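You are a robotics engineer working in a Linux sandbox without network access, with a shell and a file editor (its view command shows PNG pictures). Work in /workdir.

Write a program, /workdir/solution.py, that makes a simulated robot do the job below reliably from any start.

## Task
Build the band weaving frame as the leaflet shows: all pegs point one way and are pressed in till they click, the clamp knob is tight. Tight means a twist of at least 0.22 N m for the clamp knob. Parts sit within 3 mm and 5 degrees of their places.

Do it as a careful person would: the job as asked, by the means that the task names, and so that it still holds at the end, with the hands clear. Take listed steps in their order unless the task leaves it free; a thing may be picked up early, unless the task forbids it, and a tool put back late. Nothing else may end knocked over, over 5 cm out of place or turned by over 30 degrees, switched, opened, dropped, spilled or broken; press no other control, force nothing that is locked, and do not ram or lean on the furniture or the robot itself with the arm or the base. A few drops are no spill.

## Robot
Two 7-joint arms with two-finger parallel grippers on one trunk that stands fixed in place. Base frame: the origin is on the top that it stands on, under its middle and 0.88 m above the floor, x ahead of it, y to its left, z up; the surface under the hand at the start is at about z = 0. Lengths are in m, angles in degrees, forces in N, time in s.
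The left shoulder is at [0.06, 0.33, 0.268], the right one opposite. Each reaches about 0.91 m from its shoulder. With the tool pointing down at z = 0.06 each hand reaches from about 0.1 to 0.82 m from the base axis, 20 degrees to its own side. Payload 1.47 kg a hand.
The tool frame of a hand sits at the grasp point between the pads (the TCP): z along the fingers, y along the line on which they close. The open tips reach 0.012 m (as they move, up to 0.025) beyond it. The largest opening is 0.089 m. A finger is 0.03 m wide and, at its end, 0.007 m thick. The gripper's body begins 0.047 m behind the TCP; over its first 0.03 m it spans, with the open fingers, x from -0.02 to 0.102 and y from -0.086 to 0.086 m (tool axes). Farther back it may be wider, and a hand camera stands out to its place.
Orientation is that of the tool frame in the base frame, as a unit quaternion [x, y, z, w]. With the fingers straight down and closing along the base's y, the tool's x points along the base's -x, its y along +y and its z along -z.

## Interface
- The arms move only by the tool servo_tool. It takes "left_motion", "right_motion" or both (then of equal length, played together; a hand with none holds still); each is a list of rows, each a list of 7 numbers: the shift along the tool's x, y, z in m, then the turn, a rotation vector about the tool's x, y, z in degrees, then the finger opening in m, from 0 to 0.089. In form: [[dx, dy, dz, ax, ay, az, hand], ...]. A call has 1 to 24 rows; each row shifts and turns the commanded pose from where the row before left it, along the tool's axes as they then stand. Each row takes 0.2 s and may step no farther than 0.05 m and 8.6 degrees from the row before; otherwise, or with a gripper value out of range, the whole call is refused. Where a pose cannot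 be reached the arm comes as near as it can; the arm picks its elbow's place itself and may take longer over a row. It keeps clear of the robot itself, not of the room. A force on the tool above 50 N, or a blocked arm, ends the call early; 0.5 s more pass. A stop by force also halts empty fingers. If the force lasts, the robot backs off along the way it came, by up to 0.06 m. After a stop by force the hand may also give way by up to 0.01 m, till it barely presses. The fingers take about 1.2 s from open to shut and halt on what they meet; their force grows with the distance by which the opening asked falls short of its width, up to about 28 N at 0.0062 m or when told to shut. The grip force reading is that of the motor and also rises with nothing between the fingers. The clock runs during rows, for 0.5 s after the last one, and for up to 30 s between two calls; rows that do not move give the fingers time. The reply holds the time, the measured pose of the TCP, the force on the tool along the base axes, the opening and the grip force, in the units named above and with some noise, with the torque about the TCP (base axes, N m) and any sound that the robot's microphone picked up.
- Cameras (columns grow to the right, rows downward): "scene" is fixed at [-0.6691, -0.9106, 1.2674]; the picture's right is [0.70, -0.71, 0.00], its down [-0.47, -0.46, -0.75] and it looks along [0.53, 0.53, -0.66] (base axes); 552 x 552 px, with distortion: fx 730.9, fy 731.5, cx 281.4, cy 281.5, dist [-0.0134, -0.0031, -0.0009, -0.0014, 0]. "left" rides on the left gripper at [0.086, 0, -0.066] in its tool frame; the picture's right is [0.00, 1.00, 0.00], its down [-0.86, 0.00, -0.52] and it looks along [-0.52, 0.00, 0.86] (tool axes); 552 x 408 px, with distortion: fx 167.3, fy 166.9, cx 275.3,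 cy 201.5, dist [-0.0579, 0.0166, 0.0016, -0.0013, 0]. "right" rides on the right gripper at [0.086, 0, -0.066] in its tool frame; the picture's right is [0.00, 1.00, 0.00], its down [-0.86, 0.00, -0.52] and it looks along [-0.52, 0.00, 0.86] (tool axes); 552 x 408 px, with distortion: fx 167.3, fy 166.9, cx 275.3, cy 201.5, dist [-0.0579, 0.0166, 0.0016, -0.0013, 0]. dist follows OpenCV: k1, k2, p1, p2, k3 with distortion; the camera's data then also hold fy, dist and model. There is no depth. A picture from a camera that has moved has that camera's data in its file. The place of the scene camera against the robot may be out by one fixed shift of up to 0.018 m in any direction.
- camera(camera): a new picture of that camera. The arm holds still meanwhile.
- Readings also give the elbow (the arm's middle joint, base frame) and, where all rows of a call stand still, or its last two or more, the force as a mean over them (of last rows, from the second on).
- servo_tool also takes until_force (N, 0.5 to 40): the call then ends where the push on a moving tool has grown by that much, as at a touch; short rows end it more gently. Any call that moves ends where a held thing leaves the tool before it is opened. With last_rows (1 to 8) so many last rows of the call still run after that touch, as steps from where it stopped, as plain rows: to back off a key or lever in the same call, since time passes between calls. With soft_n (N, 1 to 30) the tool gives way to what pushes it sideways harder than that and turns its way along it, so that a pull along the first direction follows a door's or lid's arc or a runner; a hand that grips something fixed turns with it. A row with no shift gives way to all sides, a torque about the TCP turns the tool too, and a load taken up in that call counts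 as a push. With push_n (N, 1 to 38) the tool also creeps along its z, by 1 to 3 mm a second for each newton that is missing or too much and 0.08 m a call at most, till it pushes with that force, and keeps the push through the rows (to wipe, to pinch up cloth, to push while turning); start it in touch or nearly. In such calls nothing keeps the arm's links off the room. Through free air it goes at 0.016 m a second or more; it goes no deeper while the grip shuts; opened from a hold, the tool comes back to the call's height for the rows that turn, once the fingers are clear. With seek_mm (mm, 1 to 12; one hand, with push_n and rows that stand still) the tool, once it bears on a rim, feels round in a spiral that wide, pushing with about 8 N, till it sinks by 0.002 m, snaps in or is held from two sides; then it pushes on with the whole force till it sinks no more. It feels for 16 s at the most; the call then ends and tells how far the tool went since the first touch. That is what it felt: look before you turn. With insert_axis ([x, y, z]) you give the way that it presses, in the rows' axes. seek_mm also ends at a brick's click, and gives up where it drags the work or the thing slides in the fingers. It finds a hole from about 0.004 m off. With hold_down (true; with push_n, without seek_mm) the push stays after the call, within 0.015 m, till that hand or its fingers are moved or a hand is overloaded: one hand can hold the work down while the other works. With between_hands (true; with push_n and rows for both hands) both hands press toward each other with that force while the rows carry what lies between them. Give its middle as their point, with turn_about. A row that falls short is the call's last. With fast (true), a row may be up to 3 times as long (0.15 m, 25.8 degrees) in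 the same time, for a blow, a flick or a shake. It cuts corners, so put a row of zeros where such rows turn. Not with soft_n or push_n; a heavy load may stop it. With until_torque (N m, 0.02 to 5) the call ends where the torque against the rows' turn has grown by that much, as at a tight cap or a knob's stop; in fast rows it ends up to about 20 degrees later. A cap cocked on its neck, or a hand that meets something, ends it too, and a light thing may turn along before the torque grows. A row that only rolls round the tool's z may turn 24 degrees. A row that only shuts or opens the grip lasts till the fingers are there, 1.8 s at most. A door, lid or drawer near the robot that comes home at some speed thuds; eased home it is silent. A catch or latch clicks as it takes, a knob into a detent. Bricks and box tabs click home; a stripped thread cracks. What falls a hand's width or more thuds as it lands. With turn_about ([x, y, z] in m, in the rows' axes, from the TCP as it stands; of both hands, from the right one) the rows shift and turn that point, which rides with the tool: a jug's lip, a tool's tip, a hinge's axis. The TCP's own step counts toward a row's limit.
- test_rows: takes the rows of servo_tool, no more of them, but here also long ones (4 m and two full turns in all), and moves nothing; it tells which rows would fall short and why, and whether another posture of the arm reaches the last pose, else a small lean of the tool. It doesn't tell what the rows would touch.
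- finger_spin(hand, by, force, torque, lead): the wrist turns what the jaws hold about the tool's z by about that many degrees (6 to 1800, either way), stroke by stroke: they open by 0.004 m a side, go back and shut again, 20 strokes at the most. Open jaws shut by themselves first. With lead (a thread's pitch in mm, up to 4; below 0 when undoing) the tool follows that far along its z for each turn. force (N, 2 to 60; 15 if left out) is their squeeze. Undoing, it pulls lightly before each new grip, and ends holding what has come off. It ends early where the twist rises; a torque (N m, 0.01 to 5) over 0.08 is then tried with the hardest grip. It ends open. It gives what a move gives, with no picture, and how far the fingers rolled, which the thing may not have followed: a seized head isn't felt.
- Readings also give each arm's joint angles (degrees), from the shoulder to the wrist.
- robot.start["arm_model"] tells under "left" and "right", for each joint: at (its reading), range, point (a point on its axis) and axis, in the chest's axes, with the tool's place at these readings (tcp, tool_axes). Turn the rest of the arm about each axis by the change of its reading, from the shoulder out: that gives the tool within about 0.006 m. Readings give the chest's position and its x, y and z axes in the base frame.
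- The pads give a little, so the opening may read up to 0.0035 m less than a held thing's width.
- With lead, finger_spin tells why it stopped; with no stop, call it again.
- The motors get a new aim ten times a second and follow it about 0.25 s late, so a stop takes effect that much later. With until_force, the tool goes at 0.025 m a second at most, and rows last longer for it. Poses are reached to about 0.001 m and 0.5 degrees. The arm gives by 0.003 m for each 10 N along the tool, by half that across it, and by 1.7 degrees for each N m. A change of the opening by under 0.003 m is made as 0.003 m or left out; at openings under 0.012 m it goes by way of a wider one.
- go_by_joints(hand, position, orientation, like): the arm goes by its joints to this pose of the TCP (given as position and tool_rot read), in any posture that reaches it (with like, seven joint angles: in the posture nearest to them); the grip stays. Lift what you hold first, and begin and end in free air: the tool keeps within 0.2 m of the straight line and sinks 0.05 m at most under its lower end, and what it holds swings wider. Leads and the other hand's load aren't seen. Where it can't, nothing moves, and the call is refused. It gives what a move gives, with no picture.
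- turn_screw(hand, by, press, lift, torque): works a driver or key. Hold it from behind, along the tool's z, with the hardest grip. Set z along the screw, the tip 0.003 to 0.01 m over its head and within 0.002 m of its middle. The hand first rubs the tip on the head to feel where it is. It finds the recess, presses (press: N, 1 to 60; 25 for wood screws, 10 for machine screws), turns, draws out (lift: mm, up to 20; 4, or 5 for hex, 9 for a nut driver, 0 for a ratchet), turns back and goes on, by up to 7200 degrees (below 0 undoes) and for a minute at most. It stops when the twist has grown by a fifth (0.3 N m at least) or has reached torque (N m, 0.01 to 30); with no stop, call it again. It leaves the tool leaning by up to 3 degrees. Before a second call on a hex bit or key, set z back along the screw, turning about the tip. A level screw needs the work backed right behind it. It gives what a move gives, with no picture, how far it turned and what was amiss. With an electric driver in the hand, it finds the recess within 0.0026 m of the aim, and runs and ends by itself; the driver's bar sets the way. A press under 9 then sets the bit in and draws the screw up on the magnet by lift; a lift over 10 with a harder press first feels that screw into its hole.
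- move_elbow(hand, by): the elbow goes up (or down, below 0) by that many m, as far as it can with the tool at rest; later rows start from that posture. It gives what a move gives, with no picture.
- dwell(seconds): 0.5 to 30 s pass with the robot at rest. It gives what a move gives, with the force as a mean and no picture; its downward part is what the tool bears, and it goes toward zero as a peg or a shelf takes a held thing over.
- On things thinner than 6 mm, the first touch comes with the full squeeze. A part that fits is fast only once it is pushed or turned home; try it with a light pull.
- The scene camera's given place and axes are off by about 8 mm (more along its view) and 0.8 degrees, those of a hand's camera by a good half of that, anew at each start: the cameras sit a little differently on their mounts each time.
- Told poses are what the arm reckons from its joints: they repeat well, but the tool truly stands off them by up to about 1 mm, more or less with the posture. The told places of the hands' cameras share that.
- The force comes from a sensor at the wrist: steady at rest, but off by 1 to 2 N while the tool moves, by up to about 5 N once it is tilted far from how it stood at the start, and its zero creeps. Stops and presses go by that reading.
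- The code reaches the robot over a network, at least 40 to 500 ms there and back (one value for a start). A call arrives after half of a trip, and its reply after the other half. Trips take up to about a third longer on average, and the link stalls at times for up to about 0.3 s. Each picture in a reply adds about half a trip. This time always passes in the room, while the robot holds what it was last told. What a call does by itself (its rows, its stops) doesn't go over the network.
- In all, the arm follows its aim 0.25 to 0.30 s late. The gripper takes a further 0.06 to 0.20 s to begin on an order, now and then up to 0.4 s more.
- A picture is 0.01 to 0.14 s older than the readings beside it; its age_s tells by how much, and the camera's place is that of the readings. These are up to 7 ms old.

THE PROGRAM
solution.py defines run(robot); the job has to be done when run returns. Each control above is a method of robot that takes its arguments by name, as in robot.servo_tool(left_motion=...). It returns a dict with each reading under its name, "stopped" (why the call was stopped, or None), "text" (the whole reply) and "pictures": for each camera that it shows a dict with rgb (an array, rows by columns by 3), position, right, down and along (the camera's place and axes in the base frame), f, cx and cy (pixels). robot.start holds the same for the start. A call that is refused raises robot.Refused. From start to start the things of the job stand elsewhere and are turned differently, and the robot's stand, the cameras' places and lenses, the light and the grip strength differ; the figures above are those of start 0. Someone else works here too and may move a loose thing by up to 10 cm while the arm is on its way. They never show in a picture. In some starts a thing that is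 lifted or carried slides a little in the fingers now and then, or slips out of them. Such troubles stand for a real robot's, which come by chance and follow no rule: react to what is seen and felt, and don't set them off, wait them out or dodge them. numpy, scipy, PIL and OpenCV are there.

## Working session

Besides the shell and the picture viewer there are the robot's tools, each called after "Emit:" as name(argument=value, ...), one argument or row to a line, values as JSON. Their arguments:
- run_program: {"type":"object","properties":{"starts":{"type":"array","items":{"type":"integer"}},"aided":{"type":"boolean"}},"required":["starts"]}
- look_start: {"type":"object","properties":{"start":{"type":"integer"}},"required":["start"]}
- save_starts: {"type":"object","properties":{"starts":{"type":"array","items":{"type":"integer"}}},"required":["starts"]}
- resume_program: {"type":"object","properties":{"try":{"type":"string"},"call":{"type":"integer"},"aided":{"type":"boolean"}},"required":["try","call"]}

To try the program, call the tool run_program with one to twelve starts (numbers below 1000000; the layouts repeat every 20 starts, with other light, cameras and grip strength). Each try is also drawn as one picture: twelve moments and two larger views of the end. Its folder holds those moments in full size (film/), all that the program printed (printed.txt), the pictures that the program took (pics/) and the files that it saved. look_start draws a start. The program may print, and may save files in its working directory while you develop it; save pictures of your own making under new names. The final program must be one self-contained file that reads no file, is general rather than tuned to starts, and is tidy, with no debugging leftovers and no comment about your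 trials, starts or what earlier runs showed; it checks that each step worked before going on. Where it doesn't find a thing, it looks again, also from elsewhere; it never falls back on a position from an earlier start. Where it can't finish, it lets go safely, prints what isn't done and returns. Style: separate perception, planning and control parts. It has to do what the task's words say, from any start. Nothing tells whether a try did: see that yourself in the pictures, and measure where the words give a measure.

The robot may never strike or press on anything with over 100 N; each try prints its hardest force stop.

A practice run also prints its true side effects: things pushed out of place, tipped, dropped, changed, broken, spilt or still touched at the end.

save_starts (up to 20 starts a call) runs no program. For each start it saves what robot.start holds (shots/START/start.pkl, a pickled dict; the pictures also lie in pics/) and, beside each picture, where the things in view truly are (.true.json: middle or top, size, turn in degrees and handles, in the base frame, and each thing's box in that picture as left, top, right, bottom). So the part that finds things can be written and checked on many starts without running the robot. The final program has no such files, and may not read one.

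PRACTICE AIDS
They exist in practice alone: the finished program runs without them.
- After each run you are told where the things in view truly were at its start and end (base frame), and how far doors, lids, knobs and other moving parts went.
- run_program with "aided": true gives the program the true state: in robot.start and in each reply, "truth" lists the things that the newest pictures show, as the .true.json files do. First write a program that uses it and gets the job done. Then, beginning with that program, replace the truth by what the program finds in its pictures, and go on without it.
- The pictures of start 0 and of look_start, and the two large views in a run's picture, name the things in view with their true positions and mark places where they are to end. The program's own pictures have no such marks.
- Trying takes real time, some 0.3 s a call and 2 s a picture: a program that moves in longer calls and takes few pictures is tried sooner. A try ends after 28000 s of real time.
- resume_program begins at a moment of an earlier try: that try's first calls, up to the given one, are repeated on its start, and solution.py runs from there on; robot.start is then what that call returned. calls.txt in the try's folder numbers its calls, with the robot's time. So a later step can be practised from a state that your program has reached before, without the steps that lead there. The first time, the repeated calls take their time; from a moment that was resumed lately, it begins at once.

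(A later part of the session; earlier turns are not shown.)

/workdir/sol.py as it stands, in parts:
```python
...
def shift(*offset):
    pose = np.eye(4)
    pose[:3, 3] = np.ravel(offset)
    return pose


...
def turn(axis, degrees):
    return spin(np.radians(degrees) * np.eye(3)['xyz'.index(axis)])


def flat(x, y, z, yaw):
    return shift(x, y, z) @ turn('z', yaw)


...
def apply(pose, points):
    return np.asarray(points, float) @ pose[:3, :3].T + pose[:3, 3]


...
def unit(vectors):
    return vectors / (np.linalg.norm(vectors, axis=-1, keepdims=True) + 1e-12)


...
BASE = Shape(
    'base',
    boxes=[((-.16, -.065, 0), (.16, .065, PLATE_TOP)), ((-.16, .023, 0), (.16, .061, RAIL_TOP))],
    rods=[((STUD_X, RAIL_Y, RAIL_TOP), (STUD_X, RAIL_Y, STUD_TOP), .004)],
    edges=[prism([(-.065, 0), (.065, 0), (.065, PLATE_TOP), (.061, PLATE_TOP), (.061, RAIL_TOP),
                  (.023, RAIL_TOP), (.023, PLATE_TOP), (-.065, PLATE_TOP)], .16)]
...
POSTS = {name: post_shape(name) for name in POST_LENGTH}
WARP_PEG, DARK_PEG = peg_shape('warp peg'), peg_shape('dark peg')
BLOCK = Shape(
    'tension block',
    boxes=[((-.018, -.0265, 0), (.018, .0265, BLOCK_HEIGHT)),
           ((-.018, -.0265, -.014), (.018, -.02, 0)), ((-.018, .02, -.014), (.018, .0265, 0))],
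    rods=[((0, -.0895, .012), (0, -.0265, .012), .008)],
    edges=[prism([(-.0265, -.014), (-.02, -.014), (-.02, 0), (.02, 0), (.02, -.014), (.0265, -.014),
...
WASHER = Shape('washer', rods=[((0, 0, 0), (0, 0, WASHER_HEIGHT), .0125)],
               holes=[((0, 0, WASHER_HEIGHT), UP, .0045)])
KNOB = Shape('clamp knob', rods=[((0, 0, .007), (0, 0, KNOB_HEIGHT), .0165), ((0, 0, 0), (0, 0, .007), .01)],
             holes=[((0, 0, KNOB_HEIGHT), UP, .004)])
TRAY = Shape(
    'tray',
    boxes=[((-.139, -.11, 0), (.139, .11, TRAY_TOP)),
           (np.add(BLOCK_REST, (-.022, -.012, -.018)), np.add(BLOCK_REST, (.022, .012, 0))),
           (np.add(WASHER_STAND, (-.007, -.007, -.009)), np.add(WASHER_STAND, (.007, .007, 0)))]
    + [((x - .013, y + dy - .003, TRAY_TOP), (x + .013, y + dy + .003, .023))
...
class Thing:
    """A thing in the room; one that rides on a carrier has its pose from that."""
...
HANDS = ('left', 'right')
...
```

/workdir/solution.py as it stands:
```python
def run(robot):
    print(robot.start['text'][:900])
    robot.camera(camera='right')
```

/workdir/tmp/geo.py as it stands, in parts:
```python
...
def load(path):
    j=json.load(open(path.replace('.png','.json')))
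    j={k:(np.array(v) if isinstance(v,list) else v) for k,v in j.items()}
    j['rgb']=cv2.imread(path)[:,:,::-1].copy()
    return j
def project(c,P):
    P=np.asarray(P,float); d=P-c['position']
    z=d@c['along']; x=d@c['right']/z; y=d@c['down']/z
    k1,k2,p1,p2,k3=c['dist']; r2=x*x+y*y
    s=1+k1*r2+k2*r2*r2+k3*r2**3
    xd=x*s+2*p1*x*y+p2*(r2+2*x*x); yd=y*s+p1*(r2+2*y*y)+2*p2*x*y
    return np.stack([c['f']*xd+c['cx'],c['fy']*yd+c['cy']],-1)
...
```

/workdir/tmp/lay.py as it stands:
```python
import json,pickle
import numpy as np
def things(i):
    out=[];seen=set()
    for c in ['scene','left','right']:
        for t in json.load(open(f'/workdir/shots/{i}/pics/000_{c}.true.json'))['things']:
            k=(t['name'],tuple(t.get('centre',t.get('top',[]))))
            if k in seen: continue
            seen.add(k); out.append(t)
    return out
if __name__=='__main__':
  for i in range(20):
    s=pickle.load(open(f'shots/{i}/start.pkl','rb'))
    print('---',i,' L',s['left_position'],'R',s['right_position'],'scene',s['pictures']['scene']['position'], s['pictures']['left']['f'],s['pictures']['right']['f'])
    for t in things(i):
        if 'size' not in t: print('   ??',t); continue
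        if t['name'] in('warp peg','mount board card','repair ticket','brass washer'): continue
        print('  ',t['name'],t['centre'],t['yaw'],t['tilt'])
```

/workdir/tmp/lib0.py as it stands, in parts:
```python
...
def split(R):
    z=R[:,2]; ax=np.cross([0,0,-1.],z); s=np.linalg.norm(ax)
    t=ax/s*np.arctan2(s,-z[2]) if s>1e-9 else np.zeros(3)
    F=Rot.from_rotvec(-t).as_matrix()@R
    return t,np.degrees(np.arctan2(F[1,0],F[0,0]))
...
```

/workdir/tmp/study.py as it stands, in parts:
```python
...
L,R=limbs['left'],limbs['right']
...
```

```bash
cd /workdir
cat > tmp/truth.py <<'E'
import sys,pickle,json,glob
sys.path.insert(0,'/workdir')
from sol import *
def truth_pose(t):
    n=t['name']
    if 'centre' not in t or 'yaw' not in t: return None
    c=np.array(t['centre'],float);F=flat(*c,t['yaw'])
    if n=='weaving frame base': return BASE,flat(c[0],c[1],0,t['yaw'])
    if n.endswith('frame post'):
        s=POSTS[n.split()[0]+' post'];return s,F@turn('x',-90)@shift(-s.middle)
    if n=='weaving frame board': return TRAY,flat(c[0],c[1],0,t['yaw'])
    s={'warp peg':WARP_PEG,'dark heddle peg':DARK_PEG,'tension block':BLOCK,'brass washer':WASHER,'clamp knob':KNOB}.get(n)
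    if s is not None: return s,F@shift(-s.middle)
def truth_things(T):
    out={}
    for t in T:
        r=truth_pose(t)
        if r: out[(t['name'],tuple(t['centre']))]=(Thing(*r),t)
    return list(out.values())
LOGS={i:f for f in sorted(glob.glob('/workdir/runs/*/log.pkl')) for i in [int(f.split('start')[1].split('/')[0])]}
E
cat > tmp/col.py <<'E'
import sys; sys.path.insert(0,'/workdir/tmp')
from truth import *
import geo,lay
def pics():
    for i,f in LOGS.items():
        log=pickle.load(open(f,'rb'));T=[t for l in log for t in l['truth']]
        for l in log: yield i,l['pic'],T
    for i in range(20):
        s=pickle.load(open(f'shots/{i}/start.pkl','rb'))
        for h in HANDS: yield i,s['pictures'][h],lay.things(i)
S={};tab=[]
for i,p,T in pics():
    c={k:np.array(v) if isinstance(v,list) else v for k,v in p.items()}
    im=cv2.GaussianBlur(c['rgb'].astype(np.float32),(0,0),0.7);L=np.log(im+12)
    F=np.stack([L[...,0]-L[...,1],L[...,2]-L[...,1],L.mean(-1)],-1)
    m=(F[...,0]<-0.2)&(F[...,1]>-0.25)&(F[...,1]<0.15);m[230:]=0
    ref=np.median(F[m],0);tab.append(ref);G=F-ref
    S.setdefault('table',[]).append(G[m][::200])
    for th,t in truth_things(T):
        s=th.shape
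        pts={'base':[(x,y,z) for x in (-.1,-.06,.04,.07) for y,z in ((-.03,.0215),(.042,.0615),(.061,.03),(.023,.04))],'tray':[(x,y,.008) for x in (0.06,0.12) for y in (-.1,-.03)],
          'short post':[(0,-.01,z) for z in (.02,.08,.135)],'tall post':[(0,-.01,z) for z in (.02,.078,.17)],'warp peg':[(0,y,0) for y in (-.03,0,.02)],'dark peg':[(0,y,0) for y in (-.03,0,.02)],
          'tension block':[(0,-.014,.012),(0,.014,.012)],'washer':[(.008,0,.003),(-.008,0,.003),(0,.008,.003)],'clamp knob':[(.009,0,.02),(-.009,0,.02),(0,.009,.02)]}[s.name]
        P=apply(th.pose,pts);d=P-c['position']
        if np.linalg.norm(d,axis=1).max()>0.5 or (unit(d)@c['along']).min()<0.55 or t.get('tilt',0)>3: continue
        uv=np.round(geo.project(c,P)).astype(int);ok=(uv[:,0]>3)&(uv[:,0]<548)&(uv[:,1]>3)&(uv[:,1]<215)
        S.setdefault(s.name,[]).append(G[uv[ok,1],uv[ok,0]])
print('table abs',np.percentile(tab,[0,10,50,90,100],axis=0).round(2).T)
for k,v in S.items():
    v=np.vstack(v)
    if len(v): print(k,len(v),*np.percentile(v,[3,16,50,84,97],axis=0).round(2).T)
E
python3 tmp/col.py; sed -n 1,60p tmp/study.py; python3 - <<'E'
import pickle,numpy as np
P=[pickle.load(open(f'/workdir/shots/{i}/start.pkl','rb')) for i in range(20)]
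for h in('left','right'):
    a=np.array([p[h+'_position'] for p in P]);print(h,a.min(0),a.max(0))
print(P[0]['arm_model']['left']['range'])
E
```

```text
table abs [[-0.49 -0.43 -0.39 -0.35 -0.31]
 [-0.14 -0.13 -0.08 -0.04  0.03]
 [ 4.56  4.78  5.02  5.13  5.24]]
table 35550 [-0.08 -0.04 -0.    0.08  0.16] [-0.04 -0.01 -0.    0.01  0.04] [-0.58 -0.22 -0.    0.13  0.25]
washer 150 [0.35 0.48 0.58 0.63 0.69] [-0.67 -0.55 -0.4  -0.23  0.02] [-0.82 -0.62 -0.43 -0.19  0.16]
base 908 [0.7  0.76 0.81 0.86 0.95] [-0.46 -0.33 -0.27 -0.2  -0.15] [-1.01 -0.67 -0.34 -0.21 -0.1 ]
clamp knob 138 [0.34 0.36 0.39 0.41 0.45] [0.02 0.02 0.04 0.05 0.08] [-1.82 -0.99 -0.82 -0.67 -0.41]
tray 136 [0.21 0.31 0.34 0.36 0.54] [-0.21  0.02  0.03  0.05  0.05] [-0.28 -0.23 -0.16 -0.1  -0.05]
short post 114 [0.49 0.5  0.53 0.54 0.56] [-0.29 -0.26 -0.23 -0.2  -0.17] [0.04 0.11 0.22 0.28 0.32]
tall post 45 [0.5  0.52 0.53 0.54 0.56] [-0.27 -0.26 -0.24 -0.22 -0.21] [0.09 0.13 0.17 0.24 0.29]
tension block 79 [0.46 0.51 0.55 0.59 0.61] [-0.13 -0.1  -0.07 -0.04 -0.03] [-0.85 -0.77 -0.69 -0.57 -0.5 ]
import sys,pickle,time;sys.path[:0]=['/workdir','/workdir/tmp']
from sol import *
np.set_printoptions(precision=2,suppress=True,linewidth=200)
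s=pickle.load(open(f'/workdir/shots/1/start.pkl','rb'))
limbs={}
for h in HANDS:
    ch=Chain(s,h);q=np.array([-50,-25,0,115,0,88,0.]);limbs[h]=Limb(ch,q,0.03,ch.pose(q))
L,R=limbs['left'],limbs['right']
def best(c): return c[0].cost if c else 9
def study(off,x,y,yaw,verbose=False):
    room=Room(limbs);base=Thing(BASE,flat(x,y+off,0,yaw))
    room.things=[base,Thing(LEAFLET,flat(0.435,-0.055+off,0,-90)@LEAFLET_LEAN),Thing(TRAY,flat(0.275,0.21+off,0,-88))]
    out={}
    for n in POSTS:
        goal=base.pose@POST_SEAT[n];cs=[]
        for lean in (30,45,60):
            for side in (0,):
                g=shift(0,0,POST_LENGTH[n]-0.045)@turn('x',lean)@aim(-90+side)@shift(0,0,-0.018)
                t=goal@g;cs.append(Course([shift(0,0,0.06)@t,t],0.036,0,load_balls(POSTS[n],g),(lean,side)))
        for l in (L,R):
            c=workable(room,l,cs,touched=[base]);out[n[0]+l.hand[0]]=best(c)
            if verbose and c: print(n,l.hand,c[0].grip,c[0].joints[-1].round(),round(c[0].cost,2))
        room.things.append(Thing(POSTS[n],POST_SEAT[n],base))
    posts=room.things[-2:];pc=[];hc=[]
    for post in posts:
        for h in HOLES[post.shape.name][::len(HOLES[post.shape.name])-1]:
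            goal=post.pose@peg_seat(h);cs=[]
            for lean in (10,):
                g=shift(0,-0.03,0)@aim(-90,lean)@shift(0,0,-0.019);t=goal@g
                cs.append(Course([goal@shift(0,-0.04,0.005)@g,t],0.016,0,load_balls(WARP_PEG,g)))
            c=workable(room,L,cs,touched=[post]);pc.append(best(c))
            if not c: hc.append(9);continue
            P=Limb(L.chain,c[0].joints[-1],0.016,c[0].poses[-1]);cs=[]
            for az in range(0,181,30):
                for lean in (30,45,60,75):
                    for roll in (0,90,180,270):
                        o=aim(az,lean)@turn('z',roll);fb=finger_balls(0.0);fb=fb[fb[:,2]>0.015];p=apply(o,fb[:,:3]);k=np.argmin(p[:,1]-fb[:,3]);tip=p[k]-[0,fb[k,3],0]
                        t=post.pose@shift(np.array([0,0.01,h])-tip)@o
                        cs.append(Course([shift(post.pose[:3,1]*0.025)@t,t],0.0,0,None,(az,lean,roll)))
            d=workable(room,R,cs,touched=[post],partner=P);hc.append(best(d))
            if verbose: print(h,c[0].joints[-1].round(),round(c[0].cost,2),'hold',len(d),[(e.grip,round(e.cost,2)) for e in d[:3]],d[0].joints[-1].round() if d else '')
    out['peg']=max(pc);out['hold']=max(hc)
    cs=[]
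    for side in (90,-90):
        g=shift(0,0,0.026)@aim(side);t=base.pose@BLOCK_SEAT@g;cs.append(Course([shift(0,0,0.08)@t,t],0.05,0,load_balls(BLOCK,g)))
    out['block']=best(workable(room,L,cs,touched=[base]))
    return out
if __name__=='__main__':
  for yaw in (-70,-90,-110,-130,-150,-180):
    for x in (0.24,0.29):
        t=time.time();print(yaw,x,end=' ')
        for off in (0,0.1,0.2):
            o=study(off,x,-0.12,yaw);print(' |',' '.join(f'{k}{v:.1f}' for k,v in o.items()),end='')
        print(' ',round(time.time()-t),flush=True)
left [0.0676 0.3412 0.2625] [0.458  0.7307 0.3647]
right [ 0.3866 -0.0756  0.2572] [0.5259 0.0894 0.3633]
[[-175.0, 175.0], [-116.0, 118.0], [-175.0, 175.0], [-3.0, 181.0], [-175.0, 175.0], [-95.0, 178.0], [-175.0, 175.0]]
```

```bash
cd /workdir && grep -l snap runs/*/printed.txt; for f in $(grep -l snap runs/*/printed.txt | head -1); do grep -v '^$' $f | cut -c1-210 | tail -32; tail -32 $(dirname $f)/solution.py | cut -c1-200; done; python3 - <<'E'
import sys; sys.path.insert(0,'tmp')
import lay
for i in (0,14,17,18,1):
    print(i,[ (t['centre'],t['size'],t['yaw'],t['tilt']) for t in lay.things(i) if t['name'] in('tension block',)],[t['tilt'] for t in lay.things(i) if 'peg' in t['name']][:2])
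E
```

```text
runs/011_start1/printed.txt
time_s: 185.9
left_position: [0.2941, -0.1387, 0.099]
left_tool_rot: [0.011, 0.996, 0.0, 0.091]
left_ft_force: [-29.8, 5.6, 5.4]
left_mean force: [-29.64, 5.7, 5.34]
left_wrist_torque: [-0.03, -0.53, 0.28]
left_width: 0.0155
left_grip_force: 27.9
left_joint angles: [55.2, 17.7, 11.6, 118.6, -19.8, 41.3, -100.6]
left_elbow: [0.13, 0.2108, 0.5309]
right_position: [0.3707, -0.156, 0.1098]
right_tool_rot: [0.82, -0.433, -0.325, -0.186]
right_ft_force: [28.1, -4.8, -5.3]
right_mean force: [28.12, -4.83, -5.5]
right_wrist_torque: [0.0, -0.32, -0.23]
right_width: 0.0
right_grip_force: 19.4
right_joint angles: [9.5, 4.5, -2.5, 138.4, 43.2, 67.0, 34.4]
right_elbow: [0.1349, -0.32, 0.556]
left joints allow a turn about the tool's z of: [80.0, -320.0]
right joints allow a turn about the tool's z of: [140.0, -210.0]
chest position: [-0.0001, -0.0001, 0.2679]
chest axes: [[1.0, 0.0, 0.0], [0.0, 1.0, 0.0], [0.0, 0.0, 1.0]]
{'name': 'weaving frame base', 'centre': [0.3, -0.024, 0.053], 'size': [0.32, 0.13, 0.106], 'yaw': -91.0, 'tilt': 0, 'foot_top_z': [0.0, 0.106]}
{'name': 'tall frame post', 'centre': [0.342, -0.141, 0.139], 'size': [0.036, 0.215, 0.02], 'yaw': -91.0, 'tilt': 89, 'foot_top_z': [0.031, 0.247]}
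{'name': 'warp peg', 'centre': [0.209, 0.425, 0.024], 'size': [0.016, 0.016, 0.094], 'yaw': -89.0, 'tilt': 90, 'foot_top_z': [0.015, 0.033]}
{'name': 'dark heddle peg', 'centre': [0.209, 0.379, 0.024], 'size': [0.016, 0.016, 0.094], 'yaw': -89.0, 'tilt': 90, 'foot_top_z': [0.015, 0.033]}
{'name': 'warp peg', 'centre': [0.21, 0.333, 0.024], 'size': [0.016, 0.016, 0.094], 'yaw': -89.0, 'tilt': 90, 'foot_top_z': [0.015, 0.033]}
{'name': 'warp peg', 'centre': [0.299, -0.14, 0.086], 'size': [0.016, 0.016, 0.094], 'yaw': -91.0, 'tilt': 90, 'foot_top_z': [0.077, 0.095]}
{'name': 'warp peg', 'centre': [0.329, 0.381, 0.024], 'size': [0.016, 0.016, 0.094], 'yaw': -89.0, 'tilt': 90, 'foot_top_z': [0.015, 0.033]}
{'name': 'warp peg', 'centre': [0.33, 0.335, 0.024], 'size': [0.016, 0.016, 0.094], 'yaw': -89.0, 'tilt': 90, 'foot_top_z': [0.015, 0.033]}
{'name': 'warp peg', 'centre': [0.331, 0.289, 0.024], 'size': [0.016, 0.016, 0.094], 'yaw': -89.0, 'tilt': 90, 'foot_top_z': [0.015, 0.033]}
def still(a,n=3,w=None,**kw):
    if w is not None: a.w=w
    a.last=a.r.servo_tool(**{a.h+'_motion':[[0,0,0,0,0,0,a.w]]*n},**kw);a.sync()
    print(a.h,'still',kw,a.p,'F',a.last[a.h+'_ft_force'],'M',a.last[a.h+'_wrist_torque'],'w',a.last[a.h+'_width'],extra(a.last))
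def arms(robot):
    a=Arm(robot,'right'); b=Arm(robot,'left')
    st=_p.load(open('/workdir/shots/1/start.pkl','rb')) if 'arm_model' not in robot.start else robot.start
    a.K=Kin(st,'right');b.K=Kin(st,'left')
    return a,b
def jmove(a,q,p=None,R=None,step=40):
    q=np.array(q,float)
    if p is not None: q=np.degrees(a.K.ik(np.array(p),R,np.radians(q))[0][0])
    q0=a.q.copy();n=int(np.ceil(abs(q-q0).max()/step))
    for i in range(1,n+1):
        x=q0+(q-q0)*i/n;pp,RR,_,_=a.K.fk(np.radians(x))
        if i==n and p is not None: pp=[np.array(p)];RR=[R]
        t0=a.last['time_s']
        a.last=a.r.go_by_joints(hand=a.h,position=pp[0].tolist(),orientation=Rot.from_matrix(RR[0]).as_quat().tolist(),like=x.tolist());a.sync()
        print(' j',pp[0].round(3),x.round().tolist(),'dev',abs(a.q-x).max().round(1),a.last['stopped'],round(a.last['time_s']-t0,1))
def run(robot):
    a,b=arms(robot)
    a.w=0;b.w=0
    still(b,3)
    a.last=b.last;a.sync()
    for i in range(14):
        r=robot.servo_tool(left_motion=[[*(b.R.T@[0.001,0,0]).tolist(),0,0,0,0]]+[[0]*7]*3,right_motion=[[*(a.R.T@[-0.001,0,0]).tolist(),0,0,0,0]]+[[0]*7]*3);a.last=b.last=r;a.sync();b.sync()
        print(r['left_ft_force'],r['left_wrist_torque'],b.p,r['left_width'],'|',r['right_ft_force'],a.p,extra(r))
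        if abs(r['left_ft_force'][0])>36 or 'click' in r['text']: break
    print(r['text'])
    b.pic();r=a.pic()
    for t in r['truth']:
        if 'tall' in t['name'] or 'base' in t['name'] or 'peg' in t['name']: print(t)
0 [([0.319, 0.11, 0.027], [0.036, 0.116, 0.038], -74.0, 10)] [90, 90]
14 [([0.329, 0.317, 0.027], [0.036, 0.116, 0.038], 90.0, 0)] [90, 90]
17 [([0.316, 0.124, 0.018], [0.036, 0.116, 0.038], 38.0, 10)] [90, 90]
18 [([0.326, 0.284, 0.027], [0.036, 0.116, 0.038], 81.0, 0)] [90, 90]
1 [([0.314, 0.216, 0.031], [0.036, 0.116, 0.038], -89.0, 0)] [90, 90]
```

```bash
cd /workdir && head -16 runs/011_start1/printed.txt | cut -c1-190; echo; for r in 009 010; do grep -v '^ j' runs/${r}_start1/printed.txt | cut -c1-170 | tail -14; echo; done; sed -i "s/ or t.get('tilt',0)>3: continue/ or t.get('tilt',0)==10: continue/" tmp/col.py; python3 tmp/col.py | grep peg
```

```text
left still {} [ 0.2914 -0.1363  0.0984] F [-12.3, 3.0, 1.5] M [0.02, 0.12, 0.13] w 0.0155 []
[-13.5, 3.2, 1.2] [-0.01, 0.08, 0.14] [ 0.292  -0.1363  0.0985] 0.0155 | [11.1, -3.0, -1.0] [ 0.3732 -0.1527  0.1081] []
[-15.0, 4.1, 2.4] [0.01, -0.01, 0.2] [ 0.2918 -0.1363  0.0983] 0.0155 | [12.7, -2.6, -2.2] [ 0.373  -0.1527  0.1082] []
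[-16.7, 4.5, 3.1] [0.02, -0.09, 0.24] [ 0.2921 -0.1366  0.0982] 0.0155 | [14.7, -1.3, -3.2] [ 0.373  -0.1531  0.1083] []
[-17.9, 4.1, 1.5] [-0.07, -0.14, 0.19] [ 0.2922 -0.1365  0.0984] 0.0155 | [16.0, -1.8, -4.0] [ 0.3731 -0.1531  0.1084] []
[-19.8, 4.9, 3.7] [-0.03, -0.17, 0.23] [ 0.2925 -0.1368  0.0983] 0.0155 | [18.3, -2.2, -4.6] [ 0.373  -0.1535  0.1086] []
[-20.9, 5.4, 3.9] [0.01, -0.27, 0.27] [ 0.2925 -0.137   0.0982] 0.0155 | [20.2, -1.4, -3.3] [ 0.3728 -0.1537  0.1087] []
[-18.7, 3.5, 2.4] [-0.14, -0.31, 0.16] [ 0.2947 -0.1374  0.0985] 0.0155 | [20.2, -3.3, -2.8] [ 0.372  -0.1541  0.109 ] ['heard: snap']
[-21.4, 4.7, 3.8] [0.0, -0.34, 0.24] [ 0.2944 -0.1377  0.0987] 0.0155 | [21.0, -3.2, -3.8] [ 0.3717 -0.1543  0.1091] []
[-22.7, 4.1, 3.7] [-0.03, -0.4, 0.24] [ 0.2944 -0.1376  0.0987] 0.0155 | [21.7, -2.4, -4.2] [ 0.3716 -0.1543  0.1091] []
[-24.7, 4.7, 3.8] [-0.01, -0.42, 0.24] [ 0.2939 -0.1377  0.0986] 0.0155 | [23.6, -3.0, -4.9] [ 0.3711 -0.1546  0.1093] []
[-27.2, 6.0, 5.2] [-0.02, -0.43, 0.3] [ 0.2938 -0.1378  0.0987] 0.0155 | [25.3, -3.6, -5.8] [ 0.371  -0.1548  0.1094] []
[-27.2, 5.2, 4.9] [-0.01, -0.48, 0.25] [ 0.294  -0.1383  0.0989] 0.0155 | [26.2, -3.0, -6.3] [ 0.3707 -0.1556  0.1096] []
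[-29.7, 6.0, 5.3] [-0.07, -0.51, 0.28] [ 0.2941 -0.1387  0.099 ] 0.0155 | [28.1, -4.9, -5.5] [ 0.3707 -0.156   0.1098] []
[-29.8, 5.6, 5.4] [-0.03, -0.53, 0.28] [ 0.2941 -0.1387  0.099 ] 0.0155 | [28.1, -4.8, -5.3] [ 0.3707 -0.156   0.1098] []
time_s: 185.9

left -> [ 0.2526 -0.1353  0.098 ] err [ 0.6  0.2 -0.1] 0.19 stop None [57.1, 16.5, 10.8, 119.2, -4.5, 44.6, -109.7] F [-0.2, -0.5, 0.7] w 0.0
  depth [0.0028 0.0005 0.0002] [0.1, -0.9, 1.0] []
left -> [ 0.2552 -0.1351  0.0979] err [-0.6 -0.6 -0.1] 0.32 stop None [56.9, 16.7, 10.9, 119.0, -4.5, 44.7, -110.3] F [0.2, -0.2, 0.9] w 0.0
  depth [ 0.0042 -0.0001  0.0001] [0.0, -1.1, 1.1] []
left -> [ 0.2566 -0.1357  0.0978] err [0.1 0.7 0.3] 0.54 stop None [56.7, 17.0, 10.8, 118.4, -4.3, 45.4, -110.3] F [0.0, -0.3, 1.1] w 0.0
  depth [0.0063 0.0006 0.0004] [-0.1, -1.0, 1.0] []
left -> [ 0.2587 -0.135   0.0981] err [-0.2 -0.8 -0.5] 0.16 stop None [56.7, 17.0, 10.7, 118.5, -4.5, 44.8, -110.2] F [-0.3, -0.2, 0.7] w 0.0
  depth [ 0.0081 -0.0002 -0.0001] [0.0, -1.1, 1.0] []
left -> [ 0.2605 -0.1358  0.0976] err [0.6 0.4 0. ] 0.3 stop None [56.4, 17.1, 10.7, 118.5, -4.5, 44.9, -111.0] F [-0.2, 0.2, 0.7] w 0.0
  depth [ 0.0107  0.0002 -0.0001] [0.0, -1.0, 0.9] []
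left -> [ 0.2631 -0.1354  0.0976] err [-0.2 -0.2  0.1] 0.16 stop None [56.3, 17.2, 10.6, 118.2, -4.5, 44.9, -110.7] F [-0.7, -0.3, 0.6] w 0.0
  depth [0.0125 0.     0.    ] [0.0, -1.1, 0.9] []
left -> [ 0.2649 -0.1356  0.0977] err [-0.6 -0.2  0. ] 0.16 stop None [56.2, 17.4, 10.6, 118.0, -4.5, 45.0, -110.8] F [-0.3, -0.1, 0.4] w 0.0
  depth [ 0.0139 -0.0002  0.    ] [0.0, -0.9, 1.1] []

[-0.1, 0.0, 0.5]   depth [-0.0039  0.      0.    ] [0.1, -1.1, 1.2] []
[0.0, 0.2, 0.7]   depth [-0.0018  0.0008 -0.0002] [0.2, -1.2, 1.1] []
[-0.1, -0.1, 0.3]   depth [ 0.0001  0.0006 -0.0004] [0.0, -1.1, 0.9] []
[-1.2, 0.3, -1.1]   depth [ 0.0019  0.0004 -0.0002] [0.8, -1.2, 1.4] []
[-3.4, 1.1, 0.1]   depth [ 0.0036  0.0003 -0.0004] [2.0, -1.9, 1.1] []
[-4.5, 1.4, 0.0]   depth [0.0045 0.     0.    ] [2.3, -1.9, 0.8] []
[-5.4, 0.9, -0.3]   depth [0.0054 0.0003 0.0002] [3.0, -1.7, 0.5] []
[-4.8, 0.4, -1.2]   depth [0.0084 0.0002 0.0003] [3.1, -1.8, 0.9] []
[-7.4, 2.8, 1.1]   depth [ 0.009  -0.0002 -0.0001] [3.5, -1.9, 0.5] []
[-8.6, 2.4, 1.2]   depth [ 0.0104 -0.0002  0.0003] [4.2, -1.6, 1.0] []
[-8.8, 2.5, 1.0]   depth [ 0.0121 -0.0002  0.0001] [5.5, -1.9, 0.4] []
[-10.0, 2.9, 0.5]   depth [ 0.0133 -0.0004  0.0005] [6.5, -1.9, 0.6] []
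[-11.2, 2.7, 1.6]   depth [ 0.0139 -0.0005  0.0003] [7.4, -2.0, 0.1] []
[-12.4, 2.5, 1.6]   depth [ 0.015  -0.0006  0.0005] [9.1, -2.1, -0.5] []

warp peg 696 [0.43 0.5  0.52 0.55 0.59] [-0.32 -0.28 -0.25 -0.21 -0.13] [-0.42 -0.14  0.06  0.2   0.38]
dark peg 93 [0.52 0.55 0.59 0.64 0.7 ] [-0.2  -0.15 -0.11 -0.07 -0.05] [-1.09 -0.93 -0.76 -0.61 -0.48]
```

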